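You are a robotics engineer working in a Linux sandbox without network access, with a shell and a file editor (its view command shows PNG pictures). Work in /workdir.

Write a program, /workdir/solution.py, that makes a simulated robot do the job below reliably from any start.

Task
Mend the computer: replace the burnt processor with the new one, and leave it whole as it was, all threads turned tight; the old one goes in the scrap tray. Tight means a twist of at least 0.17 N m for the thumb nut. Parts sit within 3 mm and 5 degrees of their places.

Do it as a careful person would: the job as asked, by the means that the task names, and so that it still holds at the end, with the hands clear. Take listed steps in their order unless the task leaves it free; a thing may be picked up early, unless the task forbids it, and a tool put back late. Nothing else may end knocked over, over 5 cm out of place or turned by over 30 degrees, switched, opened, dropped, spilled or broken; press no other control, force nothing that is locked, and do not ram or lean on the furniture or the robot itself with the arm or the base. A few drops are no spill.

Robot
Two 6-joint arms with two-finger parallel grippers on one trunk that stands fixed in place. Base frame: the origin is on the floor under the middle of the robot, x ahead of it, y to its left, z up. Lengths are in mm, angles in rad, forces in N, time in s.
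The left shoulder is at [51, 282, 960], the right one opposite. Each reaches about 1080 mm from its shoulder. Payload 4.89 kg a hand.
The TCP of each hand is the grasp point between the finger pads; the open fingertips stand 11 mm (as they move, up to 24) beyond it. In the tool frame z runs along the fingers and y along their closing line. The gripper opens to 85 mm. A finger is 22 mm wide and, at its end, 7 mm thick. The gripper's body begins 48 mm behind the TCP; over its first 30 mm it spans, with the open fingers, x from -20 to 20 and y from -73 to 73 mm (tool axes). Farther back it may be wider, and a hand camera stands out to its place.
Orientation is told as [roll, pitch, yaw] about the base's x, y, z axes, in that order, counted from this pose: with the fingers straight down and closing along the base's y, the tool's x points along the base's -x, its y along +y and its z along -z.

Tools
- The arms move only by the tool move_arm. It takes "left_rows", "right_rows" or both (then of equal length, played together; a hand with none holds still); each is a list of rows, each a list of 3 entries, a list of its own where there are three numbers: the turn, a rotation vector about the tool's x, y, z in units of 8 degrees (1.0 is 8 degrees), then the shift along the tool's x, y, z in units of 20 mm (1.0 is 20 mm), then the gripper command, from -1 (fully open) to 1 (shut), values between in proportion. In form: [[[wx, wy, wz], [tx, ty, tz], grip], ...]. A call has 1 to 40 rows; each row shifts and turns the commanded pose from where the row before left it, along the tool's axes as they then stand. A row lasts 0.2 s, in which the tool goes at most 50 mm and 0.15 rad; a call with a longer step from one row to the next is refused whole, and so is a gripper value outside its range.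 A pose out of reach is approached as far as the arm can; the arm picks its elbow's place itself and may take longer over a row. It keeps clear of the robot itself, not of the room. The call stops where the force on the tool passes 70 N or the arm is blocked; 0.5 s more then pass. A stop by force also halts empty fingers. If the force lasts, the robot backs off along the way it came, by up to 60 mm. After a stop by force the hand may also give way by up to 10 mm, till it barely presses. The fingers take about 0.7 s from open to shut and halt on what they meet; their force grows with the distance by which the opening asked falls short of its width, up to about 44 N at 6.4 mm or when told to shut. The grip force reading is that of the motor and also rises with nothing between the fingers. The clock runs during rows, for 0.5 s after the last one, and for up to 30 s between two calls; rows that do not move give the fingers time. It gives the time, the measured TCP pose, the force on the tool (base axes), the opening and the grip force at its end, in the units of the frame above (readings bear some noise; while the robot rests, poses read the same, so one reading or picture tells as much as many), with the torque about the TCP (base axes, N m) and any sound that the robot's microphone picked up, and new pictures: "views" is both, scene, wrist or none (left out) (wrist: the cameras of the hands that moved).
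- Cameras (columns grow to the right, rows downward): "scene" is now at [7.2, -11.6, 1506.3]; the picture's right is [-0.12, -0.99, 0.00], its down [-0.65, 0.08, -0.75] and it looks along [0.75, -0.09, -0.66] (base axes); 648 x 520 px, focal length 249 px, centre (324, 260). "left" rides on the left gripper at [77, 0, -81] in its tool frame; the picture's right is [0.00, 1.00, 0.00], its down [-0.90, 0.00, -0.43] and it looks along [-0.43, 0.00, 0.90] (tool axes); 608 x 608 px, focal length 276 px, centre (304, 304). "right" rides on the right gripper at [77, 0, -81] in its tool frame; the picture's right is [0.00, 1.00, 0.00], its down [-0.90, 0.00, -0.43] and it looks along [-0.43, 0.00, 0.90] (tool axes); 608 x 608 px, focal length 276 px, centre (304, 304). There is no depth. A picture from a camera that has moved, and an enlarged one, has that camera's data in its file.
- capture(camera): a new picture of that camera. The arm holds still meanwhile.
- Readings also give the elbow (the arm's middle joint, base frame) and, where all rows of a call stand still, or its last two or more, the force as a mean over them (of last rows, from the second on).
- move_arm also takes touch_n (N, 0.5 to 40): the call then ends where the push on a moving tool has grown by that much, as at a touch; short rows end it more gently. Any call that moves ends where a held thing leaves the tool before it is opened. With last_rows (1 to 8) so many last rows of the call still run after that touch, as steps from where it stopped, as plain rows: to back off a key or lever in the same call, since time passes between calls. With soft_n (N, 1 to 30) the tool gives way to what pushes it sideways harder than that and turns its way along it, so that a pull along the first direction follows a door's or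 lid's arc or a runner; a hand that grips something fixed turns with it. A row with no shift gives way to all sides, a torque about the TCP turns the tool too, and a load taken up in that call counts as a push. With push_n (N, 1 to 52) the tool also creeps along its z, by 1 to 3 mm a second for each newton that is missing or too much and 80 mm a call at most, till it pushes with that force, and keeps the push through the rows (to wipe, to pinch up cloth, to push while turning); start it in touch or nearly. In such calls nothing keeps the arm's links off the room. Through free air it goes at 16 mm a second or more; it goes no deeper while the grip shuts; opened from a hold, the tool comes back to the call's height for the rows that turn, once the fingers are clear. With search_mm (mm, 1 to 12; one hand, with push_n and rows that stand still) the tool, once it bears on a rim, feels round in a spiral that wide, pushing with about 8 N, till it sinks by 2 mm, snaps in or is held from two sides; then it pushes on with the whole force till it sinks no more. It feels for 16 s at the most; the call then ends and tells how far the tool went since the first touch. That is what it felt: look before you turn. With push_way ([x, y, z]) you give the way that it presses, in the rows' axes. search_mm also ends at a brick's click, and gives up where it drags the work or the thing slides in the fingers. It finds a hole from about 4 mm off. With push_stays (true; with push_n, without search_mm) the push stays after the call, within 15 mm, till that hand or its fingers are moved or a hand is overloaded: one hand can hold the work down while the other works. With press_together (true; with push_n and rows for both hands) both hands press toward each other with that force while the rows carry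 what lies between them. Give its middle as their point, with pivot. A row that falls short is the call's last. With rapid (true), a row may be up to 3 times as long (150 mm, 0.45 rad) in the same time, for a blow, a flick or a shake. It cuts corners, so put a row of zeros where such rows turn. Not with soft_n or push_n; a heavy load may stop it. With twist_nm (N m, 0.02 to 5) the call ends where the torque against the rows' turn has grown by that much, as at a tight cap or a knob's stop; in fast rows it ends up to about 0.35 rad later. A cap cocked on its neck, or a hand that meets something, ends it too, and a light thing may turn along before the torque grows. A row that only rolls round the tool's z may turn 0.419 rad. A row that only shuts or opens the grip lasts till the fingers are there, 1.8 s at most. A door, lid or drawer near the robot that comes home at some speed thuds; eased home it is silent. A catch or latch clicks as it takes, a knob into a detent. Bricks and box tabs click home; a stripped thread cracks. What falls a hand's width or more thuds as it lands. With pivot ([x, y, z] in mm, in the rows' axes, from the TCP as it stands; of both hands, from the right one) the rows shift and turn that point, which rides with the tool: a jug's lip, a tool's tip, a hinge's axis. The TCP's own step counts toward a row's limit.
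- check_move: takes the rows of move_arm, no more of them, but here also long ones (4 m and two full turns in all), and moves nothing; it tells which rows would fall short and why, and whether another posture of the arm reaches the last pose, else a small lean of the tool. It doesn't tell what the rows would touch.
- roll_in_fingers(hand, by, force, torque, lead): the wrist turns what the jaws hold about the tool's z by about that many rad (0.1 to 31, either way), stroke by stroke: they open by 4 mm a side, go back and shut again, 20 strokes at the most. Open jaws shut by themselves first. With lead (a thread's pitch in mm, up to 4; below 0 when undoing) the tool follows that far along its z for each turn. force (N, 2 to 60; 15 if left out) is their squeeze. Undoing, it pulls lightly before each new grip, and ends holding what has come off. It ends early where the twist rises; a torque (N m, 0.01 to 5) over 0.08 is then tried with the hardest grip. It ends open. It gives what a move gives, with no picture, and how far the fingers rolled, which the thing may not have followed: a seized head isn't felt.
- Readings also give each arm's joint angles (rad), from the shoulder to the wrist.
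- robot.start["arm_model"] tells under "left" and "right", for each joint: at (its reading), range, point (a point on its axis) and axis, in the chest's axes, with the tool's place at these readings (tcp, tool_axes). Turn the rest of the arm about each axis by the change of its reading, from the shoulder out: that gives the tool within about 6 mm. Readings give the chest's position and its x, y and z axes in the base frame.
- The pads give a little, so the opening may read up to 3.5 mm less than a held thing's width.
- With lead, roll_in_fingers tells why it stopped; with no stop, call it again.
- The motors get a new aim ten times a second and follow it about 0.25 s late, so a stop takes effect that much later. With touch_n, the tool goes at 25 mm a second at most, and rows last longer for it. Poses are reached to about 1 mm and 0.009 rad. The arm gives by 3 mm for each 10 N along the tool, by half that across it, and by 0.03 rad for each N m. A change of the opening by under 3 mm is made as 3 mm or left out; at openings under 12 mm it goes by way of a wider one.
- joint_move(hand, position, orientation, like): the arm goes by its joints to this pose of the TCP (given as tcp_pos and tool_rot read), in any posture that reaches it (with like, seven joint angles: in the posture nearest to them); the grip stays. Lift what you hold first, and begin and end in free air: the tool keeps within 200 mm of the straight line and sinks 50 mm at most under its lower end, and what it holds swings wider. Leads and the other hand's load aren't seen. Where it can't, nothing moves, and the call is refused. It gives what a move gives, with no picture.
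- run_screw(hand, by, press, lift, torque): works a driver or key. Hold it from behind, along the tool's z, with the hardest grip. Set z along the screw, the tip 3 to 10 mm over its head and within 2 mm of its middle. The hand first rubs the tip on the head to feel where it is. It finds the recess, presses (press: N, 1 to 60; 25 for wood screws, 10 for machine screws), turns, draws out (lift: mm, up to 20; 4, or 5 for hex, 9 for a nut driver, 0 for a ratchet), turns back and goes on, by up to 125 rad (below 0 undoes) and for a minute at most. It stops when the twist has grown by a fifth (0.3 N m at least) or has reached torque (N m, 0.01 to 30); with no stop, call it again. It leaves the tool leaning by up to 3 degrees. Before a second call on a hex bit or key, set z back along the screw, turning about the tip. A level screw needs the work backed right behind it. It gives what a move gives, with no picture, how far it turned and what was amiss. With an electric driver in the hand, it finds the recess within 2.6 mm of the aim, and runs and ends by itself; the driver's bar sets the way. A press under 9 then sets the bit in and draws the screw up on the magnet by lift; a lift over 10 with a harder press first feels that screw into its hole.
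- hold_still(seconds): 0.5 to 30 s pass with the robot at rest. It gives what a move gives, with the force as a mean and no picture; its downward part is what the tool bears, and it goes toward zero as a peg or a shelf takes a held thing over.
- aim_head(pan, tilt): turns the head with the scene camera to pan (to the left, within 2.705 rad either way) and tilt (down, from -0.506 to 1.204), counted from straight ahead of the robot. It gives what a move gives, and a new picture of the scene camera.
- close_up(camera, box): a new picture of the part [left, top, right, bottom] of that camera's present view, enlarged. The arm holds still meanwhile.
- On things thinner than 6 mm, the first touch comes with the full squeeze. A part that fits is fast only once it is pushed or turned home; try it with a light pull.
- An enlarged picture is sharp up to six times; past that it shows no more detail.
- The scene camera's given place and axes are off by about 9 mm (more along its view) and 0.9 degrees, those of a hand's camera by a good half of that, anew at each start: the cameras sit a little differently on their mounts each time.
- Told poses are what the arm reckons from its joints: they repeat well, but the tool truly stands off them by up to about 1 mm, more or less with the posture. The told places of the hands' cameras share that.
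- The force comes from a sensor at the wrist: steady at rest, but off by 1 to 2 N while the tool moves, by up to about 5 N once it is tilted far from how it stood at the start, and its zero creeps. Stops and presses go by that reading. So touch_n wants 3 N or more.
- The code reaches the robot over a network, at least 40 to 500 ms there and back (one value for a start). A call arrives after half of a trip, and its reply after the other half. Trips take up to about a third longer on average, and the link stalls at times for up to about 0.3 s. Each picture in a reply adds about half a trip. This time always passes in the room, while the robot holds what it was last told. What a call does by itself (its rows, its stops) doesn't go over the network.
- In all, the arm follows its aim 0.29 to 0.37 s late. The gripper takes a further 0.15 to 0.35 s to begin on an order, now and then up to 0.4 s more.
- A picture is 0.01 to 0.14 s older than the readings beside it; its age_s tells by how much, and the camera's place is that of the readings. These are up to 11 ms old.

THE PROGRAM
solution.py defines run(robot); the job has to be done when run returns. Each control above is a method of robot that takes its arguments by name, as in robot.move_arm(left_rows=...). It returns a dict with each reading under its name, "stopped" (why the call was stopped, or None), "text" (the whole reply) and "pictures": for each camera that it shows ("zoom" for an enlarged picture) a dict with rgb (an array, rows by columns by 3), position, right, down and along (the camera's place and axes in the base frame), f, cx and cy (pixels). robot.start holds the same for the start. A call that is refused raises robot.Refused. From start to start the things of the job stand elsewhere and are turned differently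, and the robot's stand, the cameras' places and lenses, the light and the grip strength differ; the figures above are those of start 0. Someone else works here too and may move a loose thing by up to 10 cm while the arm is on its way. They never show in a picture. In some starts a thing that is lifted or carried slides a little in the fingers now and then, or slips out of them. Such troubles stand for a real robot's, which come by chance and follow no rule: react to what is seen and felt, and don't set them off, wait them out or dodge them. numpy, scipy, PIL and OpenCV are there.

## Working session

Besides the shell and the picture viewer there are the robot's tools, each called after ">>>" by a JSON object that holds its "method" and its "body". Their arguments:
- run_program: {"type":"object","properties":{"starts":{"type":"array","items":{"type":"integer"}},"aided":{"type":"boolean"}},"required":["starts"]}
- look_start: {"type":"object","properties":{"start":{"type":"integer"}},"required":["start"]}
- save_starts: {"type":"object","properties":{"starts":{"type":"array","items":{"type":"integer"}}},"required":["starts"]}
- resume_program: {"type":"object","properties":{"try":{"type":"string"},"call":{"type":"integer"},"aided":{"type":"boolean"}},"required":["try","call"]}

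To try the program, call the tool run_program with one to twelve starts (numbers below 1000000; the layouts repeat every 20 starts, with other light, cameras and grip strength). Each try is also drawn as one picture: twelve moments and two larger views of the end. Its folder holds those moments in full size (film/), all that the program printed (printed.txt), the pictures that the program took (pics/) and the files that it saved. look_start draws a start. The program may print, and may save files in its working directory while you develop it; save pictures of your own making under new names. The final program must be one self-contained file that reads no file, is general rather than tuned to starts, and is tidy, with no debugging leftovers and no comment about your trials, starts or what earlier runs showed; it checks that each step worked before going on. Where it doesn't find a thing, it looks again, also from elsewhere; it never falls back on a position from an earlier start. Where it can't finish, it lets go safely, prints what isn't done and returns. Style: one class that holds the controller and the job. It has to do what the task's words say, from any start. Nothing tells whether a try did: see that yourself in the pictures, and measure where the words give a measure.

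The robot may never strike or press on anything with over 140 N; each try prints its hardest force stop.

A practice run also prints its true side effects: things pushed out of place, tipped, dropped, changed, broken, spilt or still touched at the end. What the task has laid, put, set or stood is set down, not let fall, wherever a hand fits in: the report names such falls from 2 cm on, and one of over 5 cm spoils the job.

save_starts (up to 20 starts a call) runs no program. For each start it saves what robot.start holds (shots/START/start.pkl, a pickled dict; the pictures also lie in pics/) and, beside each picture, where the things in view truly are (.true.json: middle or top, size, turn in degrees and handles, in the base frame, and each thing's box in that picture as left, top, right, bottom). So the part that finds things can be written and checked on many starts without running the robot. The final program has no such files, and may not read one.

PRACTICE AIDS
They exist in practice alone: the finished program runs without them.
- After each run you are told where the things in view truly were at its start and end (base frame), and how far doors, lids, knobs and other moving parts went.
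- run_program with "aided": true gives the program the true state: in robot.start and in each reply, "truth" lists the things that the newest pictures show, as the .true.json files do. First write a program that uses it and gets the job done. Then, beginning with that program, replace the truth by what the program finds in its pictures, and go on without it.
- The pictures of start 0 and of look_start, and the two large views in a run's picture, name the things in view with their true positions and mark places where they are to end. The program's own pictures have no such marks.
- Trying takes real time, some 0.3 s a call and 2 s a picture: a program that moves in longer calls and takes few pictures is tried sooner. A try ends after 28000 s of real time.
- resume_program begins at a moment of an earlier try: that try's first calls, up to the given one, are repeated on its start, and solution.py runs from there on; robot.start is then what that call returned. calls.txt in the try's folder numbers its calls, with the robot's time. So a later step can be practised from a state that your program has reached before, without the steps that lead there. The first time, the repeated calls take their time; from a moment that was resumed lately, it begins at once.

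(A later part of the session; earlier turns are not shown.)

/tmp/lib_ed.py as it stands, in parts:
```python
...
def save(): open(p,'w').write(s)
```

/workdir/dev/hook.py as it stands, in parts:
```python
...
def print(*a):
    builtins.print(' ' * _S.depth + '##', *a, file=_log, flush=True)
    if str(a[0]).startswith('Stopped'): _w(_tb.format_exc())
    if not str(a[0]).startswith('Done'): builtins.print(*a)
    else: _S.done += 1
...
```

```bash
cd /workdir && cp dev/main.py solution.py && python3 -c "import ast;ast.parse(open('solution.py').read())" && grep -n "open(\|truth\|pickle" solution.py; md5sum solution.py
```

```text
88599ab121e8dc71b28c465598039bf8  solution.py
```

>>> {"method": "run_program", "body": {"starts": [200,201,202,203,204,205,206,207,208,209,210,211], "aided": false}}

```text
start 200: the program ran to its end; ended at 1346 s after 617 calls; force stops 0; side effects: none; picture: runs/033_start200/film.png
truly, at the start (base frame, mm): new processor middle [905.0, 50.0, 760.0], turned -90.0 degrees; copper cooler middle [755.0, -120.0, 798.0], turned -90.0 degrees; cooler fan middle [755.0, -120.0, 811.0], turned -90.0 degrees; clamp bar middle [755.0, -120.0, 821.0], turned -90.0 degrees; thumb nut middle [755.0, -78.0, 831.0], turned -90.0 degrees; thumb nut middle [755.0, -162.0, 831.0], turned -90.0 degrees; retro scrap top [915.0, -310.0, 753.0], turned -90.0 degrees; computer mainboard middle [780.0, -130.0, 791.0], turned -90.0 degrees; computer work board middle [815.0, -120.0, 748.0], turned -90.0 degrees; scrap tray middle [915.0, -310.0, 760.0], turned -90.0 degrees
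truly, at the end (base frame, mm): new processor middle [755.0, -120.0, 776.0], turned -90.0 degrees; copper cooler middle [755.0, -119.0, 798.0], turned -90.0 degrees; cooler fan middle [755.0, -120.0, 811.0], turned 90.0 degrees; clamp bar middle [755.0, -120.0, 821.0], turned -90.0 degrees; thumb nut middle [755.0, -78.0, 831.0], turned -125.0 degrees; thumb nut middle [755.0, -162.0, 831.0], turned -66.0 degrees; burnt processor middle [916.0, -309.0, 756.0], turned 180.0 degrees; retro scrap top [915.0, -310.0, 753.0], turned -90.0 degrees
Done: find the computer, the new processor and the tray
Done: take off the second nut
Done: take off the first nut
Done: take off the clamp bar
Done: take off the fan
Done: take off the cooler
Done: scrap the burnt processor
Done: read the mark of the socket
Done: fit the new processor
Done: put back the cooler
The fan has slipped out of the fingers.
Done: put back the fan
Done: put back the clamp bar
Done: put back the first nut
Done: put back the second nut
Done: tighten the first nut
Done: tighten the second nut
Done: see that the burnt processor is still in the tray

start 201: the program ran to its end; ended at 991 s after 530 calls; force stops 0; side effects: none; picture: runs/033_start201/film.png
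truly, at the start (base frame, mm): new processor middle [905.0, 150.0, 760.0], turned -90.0 degrees; copper cooler middle [755.0, -20.0, 798.0], turned -90.0 degrees; cooler fan middle [755.0, -20.0, 811.0], turned -90.0 degrees; clamp bar middle [755.0, -20.0, 821.0], turned -90.0 degrees; thumb nut middle [755.0, 22.0, 831.0], turned -90.0 degrees; thumb nut middle [755.0, -62.0, 831.0], turned -90.0 degrees; retro scrap top [915.0, -210.0, 753.0], turned -90.0 degrees
truly, at the end (base frame, mm): new processor middle [755.0, -20.0, 776.0], turned -89.0 degrees; copper cooler middle [755.0, -20.0, 798.0], turned -90.0 degrees; cooler fan middle [755.0, -20.0, 811.0], turned -90.0 degrees; clamp bar middle [755.0, -20.0, 821.0], turned -90.0 degrees; thumb nut middle [755.0, 22.0, 831.0], turned -79.0 degrees; thumb nut middle [755.0, -62.0, 831.0], turned -128.0 degrees; burnt processor middle [915.0, -210.0, 756.0], turned -180.0 degrees; retro scrap top [915.0, -210.0, 753.0], turned -90.0 degrees
Done: find the computer, the new processor and the tray
Done: take off the second nut
The first nut has slipped out of the fingers.
Done: take off the first nut
Done: take off the clamp bar
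Done: take off the fan
Done: take off the cooler
Done: scrap the burnt processor
Done: read the mark of the socket
Done: fit the new processor
Done: put back the cooler
Done: put back the fan
Done: put back the clamp bar
Done: put back the first nut
Done: put back the second nut
Done: tighten the first nut
Done: tighten the second nut
Done: see that the burnt processor is still in the tray

start 202: the program ran to its end; ended at 1049 s after 534 calls; force stops 0; side effects: none; picture: runs/033_start202/film.png
truly, at the start (base frame, mm): new processor middle [905.0, 150.0, 760.0], turned -90.0 degrees; copper cooler middle [755.0, -20.0, 798.0], turned -90.0 degrees; cooler fan middle [755.0, -20.0, 811.0], turned -90.0 degrees; clamp bar middle [755.0, -20.0, 821.0], turned -90.0 degrees; thumb nut middle [755.0, 22.0, 831.0], turned -90.0 degrees; thumb nut middle [755.0, -62.0, 831.0], turned -90.0 degrees; retro scrap top [915.0, -210.0, 753.0], turned -90.0 degrees; computer mainboard middle [780.0, -30.0, 791.0], turned -90.0 degrees; computer work board middle [815.0, -20.0, 748.0], turned -90.0 degrees
truly, at the end (base frame, mm): new processor middle [755.0, -20.0, 776.0], turned -90.0 degrees; copper cooler middle [756.0, -20.0, 798.0], turned -90.0 degrees; cooler fan middle [756.0, -20.0, 811.0], turned -90.0 degrees; clamp bar middle [756.0, -19.0, 821.0], turned -90.0 degrees; thumb nut middle [756.0, 22.0, 831.0], turned -128.0 degrees; thumb nut middle [756.0, -62.0, 831.0], turned -128.0 degrees; burnt processor middle [915.0, -210.0, 756.0], turned -179.0 degrees; retro scrap top [915.0, -210.0, 753.0], turned -90.0 degrees
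Done: find the computer, the new processor and the tray
Done: take off the second nut
Done: take off the first nut
Done: take off the clamp bar
Done: take off the fan
Done: take off the cooler
Done: scrap the burnt processor
Done: read the mark of the socket
Done: fit the new processor
Done: put back the cooler
Done: put back the fan
Done: put back the clamp bar
Done: put back the first nut
Done: put back the second nut
Done: tighten the first nut
Done: tighten the second nut
Done: see that the burnt processor is still in the tray

start 203: the program ran to its end; ended at 1144 s after 554 calls; force stops 0; side effects: none; picture: runs/033_start203/film.png
truly, at the start (base frame, mm): new processor middle [905.0, 150.0, 760.0], turned -90.0 degrees; copper cooler middle [755.0, -20.0, 798.0], turned -90.0 degrees; cooler fan middle [755.0, -20.0, 811.0], turned -90.0 degrees; clamp bar middle [755.0, -20.0, 821.0], turned -90.0 degrees; thumb nut middle [755.0, 22.0, 831.0], turned -90.0 degrees; thumb nut middle [755.0, -62.0, 831.0], turned -90.0 degrees; retro scrap top [915.0, -210.0, 753.0], turned -90.0 degrees; scrap tray middle [915.0, -210.0, 760.0], turned -90.0 degrees; computer mainboard middle [780.0, -30.0, 791.0], turned -90.0 degrees; computer work board middle [815.0, -20.0, 748.0], turned -90.0 degrees
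truly, at the end (base frame, mm): copper cooler middle [755.0, -20.0, 798.0], turned -90.0 degrees; cooler fan middle [754.0, -20.0, 811.0], turned -90.0 degrees; clamp bar middle [755.0, -20.0, 821.0], turned -90.0 degrees; thumb nut middle [755.0, 22.0, 831.0], turned 112.0 degrees; thumb nut middle [755.0, -62.0, 831.0], turned -133.0 degrees; burnt processor middle [915.0, -211.0, 756.0], turned -180.0 degrees; retro scrap top [915.0, -210.0, 753.0], turned -90.0 degrees
Done: find the computer, the new processor and the tray
Done: take off the second nut
Done: take off the first nut
Done: take off the clamp bar
Done: take off the fan
Done: take off the cooler
Done: scrap the burnt processor
Done: read the mark of the socket
Done: fit the new processor
Done: put back the cooler
Done: put back the fan
Done: put back the clamp bar
Looking for the first nut.
Done: put back the first nut
Done: put back the second nut
Done: tighten the first nut
Done: tighten the second nut
Done: see that the burnt processor is still in the tray

start 204: the program ran to its end; ended at 1154 s after 580 calls; force stops 0; side effects: none; picture: runs/033_start204/film.png
truly, at the start (base frame, mm): new processor middle [955.0, 200.0, 760.0], turned -90.0 degrees; copper cooler middle [805.0, 30.0, 798.0], turned -90.0 degrees; cooler fan middle [805.0, 30.0, 811.0], turned -90.0 degrees; clamp bar middle [805.0, 30.0, 821.0], turned -90.0 degrees; thumb nut middle [805.0, 72.0, 831.0], turned -90.0 degrees; thumb nut middle [805.0, -12.0, 831.0], turned -90.0 degrees; retro scrap top [965.0, -160.0, 753.0], turned -90.0 degrees
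truly, at the end (base frame, mm): new processor middle [805.0, 30.0, 776.0], turned -90.0 degrees; copper cooler middle [804.0, 30.0, 798.0], turned -90.0 degrees; cooler fan middle [805.0, 30.0, 811.0], turned -90.0 degrees; clamp bar middle [804.0, 29.0, 821.0], turned -90.0 degrees; thumb nut middle [805.0, 72.0, 831.0], turned -28.0 degrees; thumb nut middle [805.0, -12.0, 831.0], turned 55.0 degrees; burnt processor middle [963.0, -161.0, 756.0], turned 180.0 degrees; retro scrap top [965.0, -160.0, 753.0], turned -90.0 degrees
Done: find the computer, the new processor and the tray
Done: take off the second nut
The first nut has slipped out of the fingers.
Done: take off the first nut
Done: take off the clamp bar
Done: take off the fan
Done: take off the cooler
Done: scrap the burnt processor
Done: read the mark of the socket
Done: fit the new processor
Done: put back the cooler
Done: put back the fan
Done: put back the clamp bar
Done: put back the first nut
Done: put back the second nut
Done: tighten the first nut
Done: tighten the second nut
Done: see that the burnt processor is still in the tray

start 205: the program ran to its end; ended at 1230 s after 671 calls; force stops 0; side effects: none; picture: runs/033_start205/film.png
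truly, at the start (base frame, mm): new processor middle [905.0, 250.0, 760.0], turned -90.0 degrees; copper cooler middle [755.0, 80.0, 798.0], turned -90.0 degrees; cooler fan middle [755.0, 80.0, 811.0], turned -90.0 degrees; clamp bar middle [755.0, 80.0, 821.0], turned -90.0 degrees; thumb nut middle [755.0, 122.0, 831.0], turned -90.0 degrees; thumb nut middle [755.0, 38.0, 831.0], turned -90.0 degrees; retro scrap top [915.0, -110.0, 753.0], turned -90.0 degrees; computer mainboard middle [780.0, 70.0, 791.0], turned -90.0 degrees; computer work board middle [815.0, 80.0, 748.0], turned -90.0 degrees
truly, at the end (base frame, mm): new processor middle [755.0, 79.0, 776.0], turned -90.0 degrees; copper cooler middle [755.0, 80.0, 798.0], turned -90.0 degrees; cooler fan middle [755.0, 79.0, 811.0], turned -90.0 degrees; clamp bar middle [755.0, 79.0, 821.0], turned -90.0 degrees; thumb nut middle [755.0, 121.0, 831.0], turned 40.0 degrees; thumb nut middle [755.0, 37.0, 831.0], turned -109.0 degrees; burnt processor middle [915.0, -111.0, 756.0], turned -180.0 degrees; retro scrap top [915.0, -110.0, 753.0], turned -90.0 degrees
Done: find the computer, the new processor and the tray
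Done: take off the second nut
Done: take off the first nut
Done: take off the clamp bar
Done: take off the fan
Done: take off the cooler
Done: scrap the burnt processor
Done: read the mark of the socket
Done: fit the new processor
Done: put back the cooler
Done: put back the fan
Done: put back the clamp bar
Done: put back the first nut
Done: put back the second nut
Done: tighten the first nut
Done: tighten the second nut
Done: see that the burnt processor is still in the tray

start 206: the program ran to its end; ended at 1078 s after 535 calls; force stops 0; side effects: none; picture: runs/033_start206/film.png
truly, at the start (base frame, mm): new processor middle [905.0, 150.0, 760.0], turned -90.0 degrees; copper cooler middle [755.0, -20.0, 798.0], turned -90.0 degrees; cooler fan middle [755.0, -20.0, 811.0], turned -90.0 degrees; clamp bar middle [755.0, -20.0, 821.0], turned -90.0 degrees; thumb nut middle [755.0, 22.0, 831.0], turned -90.0 degrees; thumb nut middle [755.0, -62.0, 831.0], turned -90.0 degrees; retro scrap top [915.0, -210.0, 753.0], turned -90.0 degrees
truly, at the end (base frame, mm): new processor middle [755.0, -20.0, 776.0], turned -90.0 degrees; copper cooler middle [755.0, -19.0, 798.0], turned -90.0 degrees; cooler fan middle [755.0, -19.0, 811.0], turned -90.0 degrees; clamp bar middle [754.0, -19.0, 821.0], turned -90.0 degrees; thumb nut middle [755.0, 22.0, 831.0], turned -129.0 degrees; thumb nut middle [754.0, -62.0, 831.0], turned -129.0 degrees; burnt processor middle [914.0, -210.0, 756.0], turned 180.0 degrees; retro scrap top [915.0, -210.0, 753.0], turned -90.0 degrees
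Done: find the computer, the new processor and the tray
Done: take off the second nut
Done: take off the first nut
Done: take off the clamp bar
The fan has slipped out of the fingers.
Done: take off the fan
Done: take off the cooler
Done: scrap the burnt processor
Done: read the mark of the socket
Done: fit the new processor
Done: put back the cooler
Done: put back the fan
Done: put back the clamp bar
Done: put back the first nut
Done: put back the second nut
Done: tighten the first nut
Done: tighten the second nut
Done: see that the burnt processor is still in the tray

start 207: the program ran to its end; ended at 1199 s after 614 calls; force stops 0; side effects: none; picture: runs/033_start207/film.png
truly, at the start (base frame, mm): new processor middle [905.0, 200.0, 760.0], turned -90.0 degrees; copper cooler middle [755.0, 30.0, 798.0], turned -90.0 degrees; cooler fan middle [755.0, 30.0, 811.0], turned -90.0 degrees; clamp bar middle [755.0, 30.0, 821.0], turned -90.0 degrees; thumb nut middle [755.0, 72.0, 831.0], turned -90.0 degrees; thumb nut middle [755.0, -12.0, 831.0], turned -90.0 degrees; retro scrap top [915.0, -160.0, 753.0], turned -90.0 degrees; computer mainboard middle [780.0, 20.0, 791.0], turned -90.0 degrees; computer work board middle [815.0, 30.0, 748.0], turned -90.0 degrees
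truly, at the end (base frame, mm): new processor middle [755.0, 30.0, 776.0], turned -91.0 degrees; copper cooler middle [755.0, 30.0, 798.0], turned -91.0 degrees; cooler fan middle [755.0, 30.0, 811.0], turned -91.0 degrees; clamp bar middle [755.0, 30.0, 821.0], turned -90.0 degrees; thumb nut middle [755.0, 72.0, 831.0], turned 16.0 degrees; thumb nut middle [755.0, -12.0, 831.0], turned -33.0 degrees; burnt processor middle [915.0, -159.0, 756.0], turned 0.0 degrees; retro scrap top [915.0, -160.0, 753.0], turned -90.0 degrees
Done: find the computer, the new processor and the tray
Done: take off the second nut
The first nut has slipped out of the fingers.
Done: take off the first nut
Done: take off the clamp bar
Done: take off the fan
Done: take off the cooler
Done: scrap the burnt processor
Done: read the mark of the socket
Done: fit the new processor
The cooler has slipped out of the fingers.
Done: put back the cooler
Done: put back the fan
Done: put back the clamp bar
Done: put back the first nut
Done: put back the second nut
Done: tighten the first nut
Done: tighten the second nut
Done: see that the burnt processor is still in the tray

start 208: the program ran to its end; ended at 1015 s after 539 calls; force stops 0; side effects: none; picture: runs/033_start208/film.png
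truly, at the start (base frame, mm): new processor middle [905.0, 150.0, 760.0], turned -90.0 degrees; copper cooler middle [755.0, -20.0, 798.0], turned -90.0 degrees; cooler fan middle [755.0, -20.0, 811.0], turned -90.0 degrees; clamp bar middle [755.0, -20.0, 821.0], turned -90.0 degrees; thumb nut middle [755.0, 22.0, 831.0], turned -90.0 degrees; thumb nut middle [755.0, -62.0, 831.0], turned -90.0 degrees; retro scrap top [915.0, -210.0, 753.0], turned -90.0 degrees; computer mainboard middle [780.0, -30.0, 791.0], turned -90.0 degrees; scrap tray middle [915.0, -210.0, 760.0], turned -90.0 degrees; computer work board middle [815.0, -20.0, 748.0], turned -90.0 degrees
truly, at the end (base frame, mm): new processor middle [755.0, -20.0, 776.0], turned -90.0 degrees; copper cooler middle [755.0, -20.0, 798.0], turned -90.0 degrees; cooler fan middle [755.0, -20.0, 811.0], turned -90.0 degrees; clamp bar middle [754.0, -21.0, 821.0], turned -90.0 degrees; thumb nut middle [755.0, 22.0, 831.0], turned 51.0 degrees; thumb nut middle [755.0, -62.0, 831.0], turned 36.0 degrees; burnt processor middle [915.0, -210.0, 756.0], turned 180.0 degrees; retro scrap top [915.0, -210.0, 753.0], turned -90.0 degrees
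Done: find the computer, the new processor and the tray
Done: take off the second nut
Done: take off the first nut
Done: take off the clamp bar
Done: take off the fan
Done: take off the cooler
Done: scrap the burnt processor
Done: read the mark of the socket
Done: fit the new processor
Done: put back the cooler
Done: put back the fan
Done: put back the clamp bar
Done: put back the first nut
Done: put back the second nut
Done: tighten the first nut
Done: tighten the second nut
Done: see that the burnt processor is still in the tray

start 209: the program ran to its end; ended at 1034 s after 544 calls; force stops 0; side effects: none; picture: runs/033_start209/film.png
truly, at the start (base frame, mm): new processor middle [905.0, 100.0, 760.0], turned -90.0 degrees; copper cooler middle [755.0, -70.0, 798.0], turned -90.0 degrees; cooler fan middle [755.0, -70.0, 811.0], turned -90.0 degrees; clamp bar middle [755.0, -70.0, 821.0], turned -90.0 degrees; thumb nut middle [755.0, -28.0, 831.0], turned -90.0 degrees; thumb nut middle [755.0, -112.0, 831.0], turned -90.0 degrees; retro scrap top [915.0, -260.0, 753.0], turned -90.0 degrees; computer mainboard middle [780.0, -80.0, 791.0], turned -90.0 degrees; scrap tray middle [915.0, -260.0, 760.0], turned -90.0 degrees; computer work board middle [815.0, -70.0, 748.0], turned -90.0 degrees
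truly, at the end (base frame, mm): new processor middle [755.0, -70.0, 776.0], turned -90.0 degrees; copper cooler middle [755.0, -70.0, 798.0], turned -90.0 degrees; cooler fan middle [755.0, -71.0, 811.0], turned -90.0 degrees; clamp bar middle [755.0, -70.0, 821.0], turned -90.0 degrees; thumb nut middle [755.0, -28.0, 831.0], turned -171.0 degrees; thumb nut middle [755.0, -112.0, 831.0], turned 172.0 degrees; burnt processor middle [914.0, -261.0, 756.0], turned -179.0 degrees; retro scrap top [915.0, -260.0, 753.0], turned -90.0 degrees
Done: find the computer, the new processor and the tray
Done: take off the second nut
Done: take off the first nut
Done: take off the clamp bar
Done: take off the fan
Done: take off the cooler
Done: scrap the burnt processor
Done: read the mark of the socket
Done: fit the new processor
Done: put back the cooler
Done: put back the fan
Done: put back the clamp bar
Done: put back the first nut
Done: put back the second nut
Done: tighten the first nut
Done: tighten the second nut
Done: see that the burnt processor is still in the tray

start 210: the program ran to its end; ended at 1086 s after 554 calls; force stops 0; side effects: none; picture: runs/033_start210/film.png
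truly, at the start (base frame, mm): new processor middle [955.0, 200.0, 760.0], turned -90.0 degrees; copper cooler middle [805.0, 30.0, 798.0], turned -90.0 degrees; cooler fan middle [805.0, 30.0, 811.0], turned -90.0 degrees; clamp bar middle [805.0, 30.0, 821.0], turned -90.0 degrees; thumb nut middle [805.0, 72.0, 831.0], turned -90.0 degrees; thumb nut middle [805.0, -12.0, 831.0], turned -90.0 degrees; retro scrap top [965.0, -160.0, 753.0], turned -90.0 degrees
truly, at the end (base frame, mm): new processor middle [805.0, 30.0, 776.0], turned -90.0 degrees; copper cooler middle [805.0, 31.0, 798.0], turned -90.0 degrees; cooler fan middle [806.0, 31.0, 811.0], turned -90.0 degrees; clamp bar middle [805.0, 29.0, 821.0], turned -90.0 degrees; thumb nut middle [805.0, 72.0, 831.0], turned -28.0 degrees; thumb nut middle [805.0, -12.0, 831.0], turned 48.0 degrees; burnt processor middle [964.0, -160.0, 756.0], turned 180.0 degrees; retro scrap top [965.0, -160.0, 753.0], turned -90.0 degrees
Done: find the computer, the new processor and the tray
Done: take off the second nut
Done: take off the first nut
Done: take off the clamp bar
Done: take off the fan
Done: take off the cooler
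Done: scrap the burnt processor
Done: read the mark of the socket
Done: fit the new processor
Done: put back the cooler
Done: put back the fan
Done: put back the clamp bar
Done: put back the first nut
Done: put back the second nut
Done: tighten the first nut
Done: tighten the second nut
Done: see that the burnt processor is still in the tray

start 211: the program ran to its end; ended at 1246 s after 554 calls; force stops 0; side effects: none; picture: runs/033_start211/film.png
truly, at the start (base frame, mm): new processor middle [955.0, 200.0, 760.0], turned -90.0 degrees; copper cooler middle [805.0, 30.0, 798.0], turned -90.0 degrees; cooler fan middle [805.0, 30.0, 811.0], turned -90.0 degrees; clamp bar middle [805.0, 30.0, 821.0], turned -90.0 degrees; thumb nut middle [805.0, 72.0, 831.0], turned -90.0 degrees; thumb nut middle [805.0, -12.0, 831.0], turned -90.0 degrees; retro scrap top [965.0, -160.0, 753.0], turned -90.0 degrees; scrap tray middle [965.0, -160.0, 760.0], turned -90.0 degrees
truly, at the end (base frame, mm): new processor middle [805.0, 30.0, 776.0], turned -90.0 degrees; copper cooler middle [804.0, 31.0, 798.0], turned -90.0 degrees; cooler fan middle [804.0, 31.0, 811.0], turned -90.0 degrees; clamp bar middle [805.0, 30.0, 821.0], turned -90.0 degrees; thumb nut middle [804.0, 72.0, 831.0], turned -34.0 degrees; thumb nut middle [805.0, -12.0, 831.0], turned 55.0 degrees; burnt processor middle [965.0, -160.0, 756.0], turned 180.0 degrees; retro scrap top [965.0, -160.0, 753.0], turned -90.0 degrees
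Done: find the computer, the new processor and the tray
Done: take off the second nut
Done: take off the first nut
Done: take off the clamp bar
Done: take off the fan
Done: take off the cooler
Done: scrap the burnt processor
Done: read the mark of the socket
Done: fit the new processor
Done: put back the cooler
Done: put back the fan
Done: put back the clamp bar
Done: put back the first nut
Done: put back the second nut
Done: tighten the first nut
Done: tighten the second nut
Done: see that the burnt processor is still in the tray
```

View /workdir/runs/033_start200/film.png

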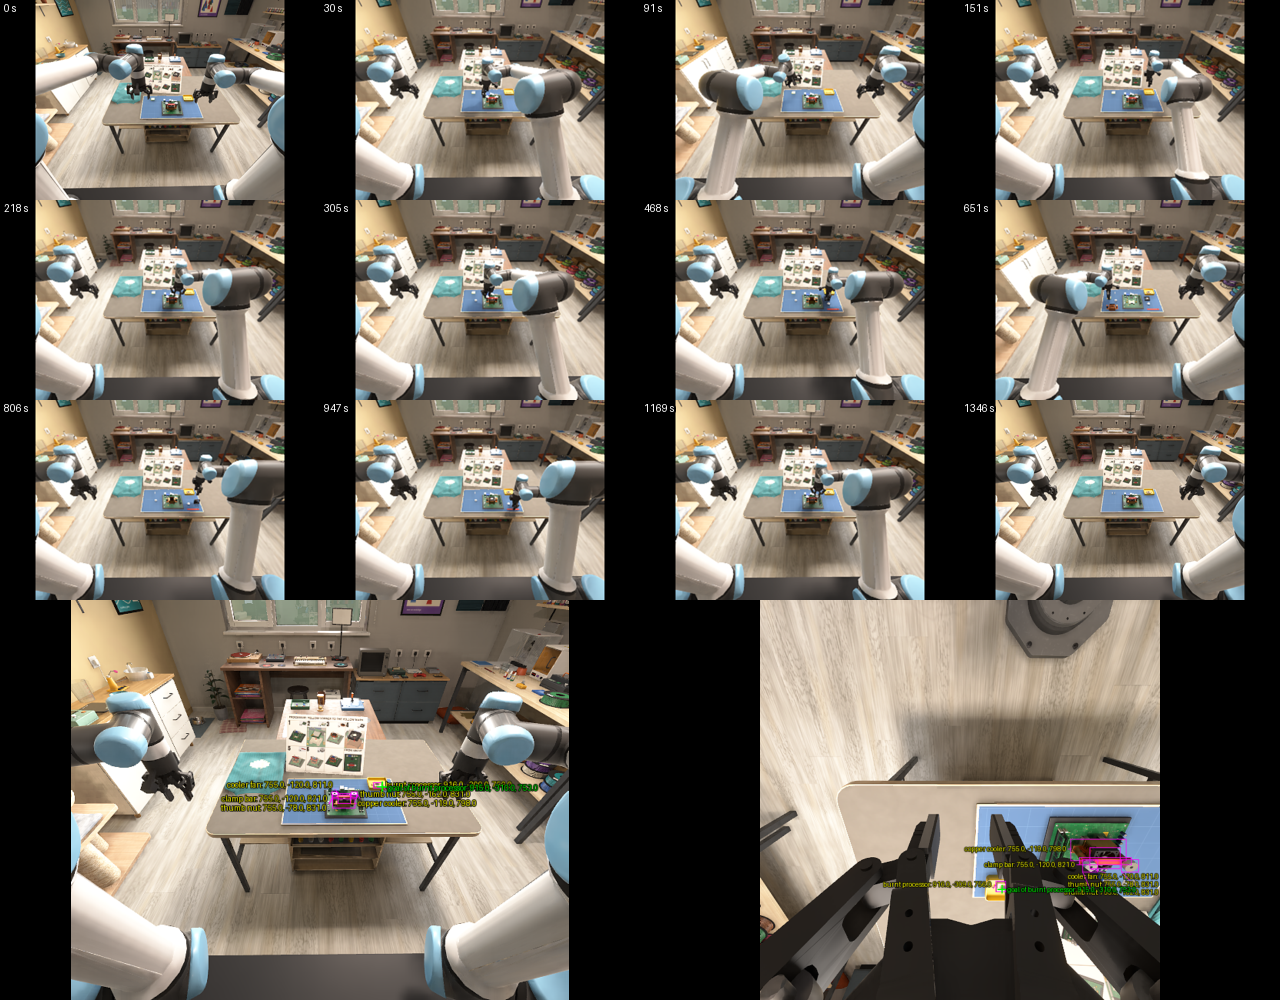

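```bash
cd /workdir && cp dev/main.py dev/main_033.py && ls runs/033_start200 && ls runs/033_start200/pics | wc -l && ls runs/033_start200/pics | head -120 | tr '\n' ' ' && grep -n "" runs/033_start200/calls.txt | head -20; cat runs/033_start200/printed.txt | head -40
```

```text
calls.txt
film
film.png
pics
printed.txt
solution.py
264
000_left.json 000_left.png 000_right.json 000_right.png 000_scene.json 000_scene.png 004_scene.json 004_scene.png 005_zoom.json 005_zoom.png 007_right.json 007_right.png 010_right.json 010_right.png 012_right.json 012_right.png 015_right.json 015_right.png 017_right.json 017_right.png 020_right.json 020_right.png 022_right.json 022_right.png 025_right.json 025_right.png 028_right.json 028_right.png 030_right.json 030_right.png 033_right.json 033_right.png 035_right.json 035_right.png 039_left.json 039_left.png 042_left.json 042_left.png 044_left.json 044_left.png 047_left.json 047_left.png 049_left.json 049_left.png 052_left.json 052_left.png 054_left.json 054_left.png 057_left.json 057_left.png 059_left.json 059_left.png 062_left.json 062_left.png 066_zoom.json 066_zoom.png 069_zoom.json 069_zoom.png 073_zoom.json 073_zoom.png 076_zoom.json 076_zoom.png 080_zoom.json 080_zoom.png 083_zoom.json 083_zoom.png 085_zoom.json 085_zoom.png 088_zoom.json 088_zoom.png 090_zoom.json 090_zoom.png 144_zoom.json 144_zoom.png 151_zoom.json 151_zoom.png 153_zoom.json 153_zoom.png 156_zoom.json 156_zoom.png 206_zoom.json 206_zoom.png 208_zoom.json 208_zoom.png 215_zoom.json 215_zoom.png 217_zoom.json 217_zoom.png 219_zoom.json 219_zoom.png 228_zoom.json 228_zoom.png 234_zoom.json 234_zoom.png 236_zoom.json 236_zoom.png 240_zoom.json 240_zoom.png 248_zoom.json 248_zoom.png 255_zoom.json 255_zoom.png 257_zoom.json 257_zoom.png 259_zoom.json 259_zoom.png 268_zoom.json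 268_zoom.png 274_zoom.json 274_zoom.png 276_zoom.json 276_zoom.png 279_zoom.json 279_zoom.png 281_zoom.json 281_zoom.png 283_zoom.json 283_zoom.png 291_zoom.json 291_zoom.png 1:1 3.3 s move_arm
2:2 5.2 s move_arm
3:3 6.5 s aim_head
4:4 7.0 s close_up
5:5 10.7 s move_arm
6:6 11.0 s capture
7:7 12.5 s move_arm
8:8 12.8 s capture
9:9 15.8 s move_arm
10:10 16.1 s capture
11:11 19.2 s move_arm
12:12 19.5 s capture
13:13 22.1 s move_arm
14:14 22.4 s capture
15:15 25.4 s move_arm
16:16 25.6 s capture
17:17 30.1 s move_arm
18:18 30.4 s capture
19:19 33.7 s move_arm
20:20 34.0 s capture
Done: find the computer, the new processor and the tray
Done: take off the second nut
Done: take off the first nut
Done: take off the clamp bar
Done: take off the fan
Done: take off the cooler
Done: scrap the burnt processor
Done: read the mark of the socket
Done: fit the new processor
Done: put back the cooler
The fan has slipped out of the fingers.
Done: put back the fan
Done: put back the clamp bar
Done: put back the first nut
Done: put back the second nut
Done: tighten the first nut
Done: tighten the second nut
Done: see that the burnt processor is still in the tray
```

```bash
cd /workdir && cat > /tmp/mont.py <<'E'
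import sys,glob,os
from PIL import Image, ImageDraw
run=sys.argv[1]; lo,hi=int(sys.argv[2]),int(sys.argv[3]); S=int(sys.argv[4]) if len(sys.argv)>4 else 260
fs=[f for f in sorted(glob.glob(f'runs/{run}/pics/*.png'), key=lambda f:int(os.path.basename(f).split('_')[0])) if lo<=int(os.path.basename(f).split('_')[0])<=hi]
n=len(fs); c=min(n,1560//S); r=(n+c-1)//c
M=Image.new('RGB',(c*S,r*S))
for i,f in enumerate(fs):
    im=Image.open(f).convert('RGB').resize((S,S),Image.LANCZOS); ImageDraw.Draw(im).text((3,3),os.path.basename(f)[:-4],fill=(255,255,0))
    M.paste(im,(i%c*S,i//c*S))
M.save('/tmp/m.png'); print(n)
E
python3 /tmp/mont.py 033_start200 230 470 222
```

```text
56
```

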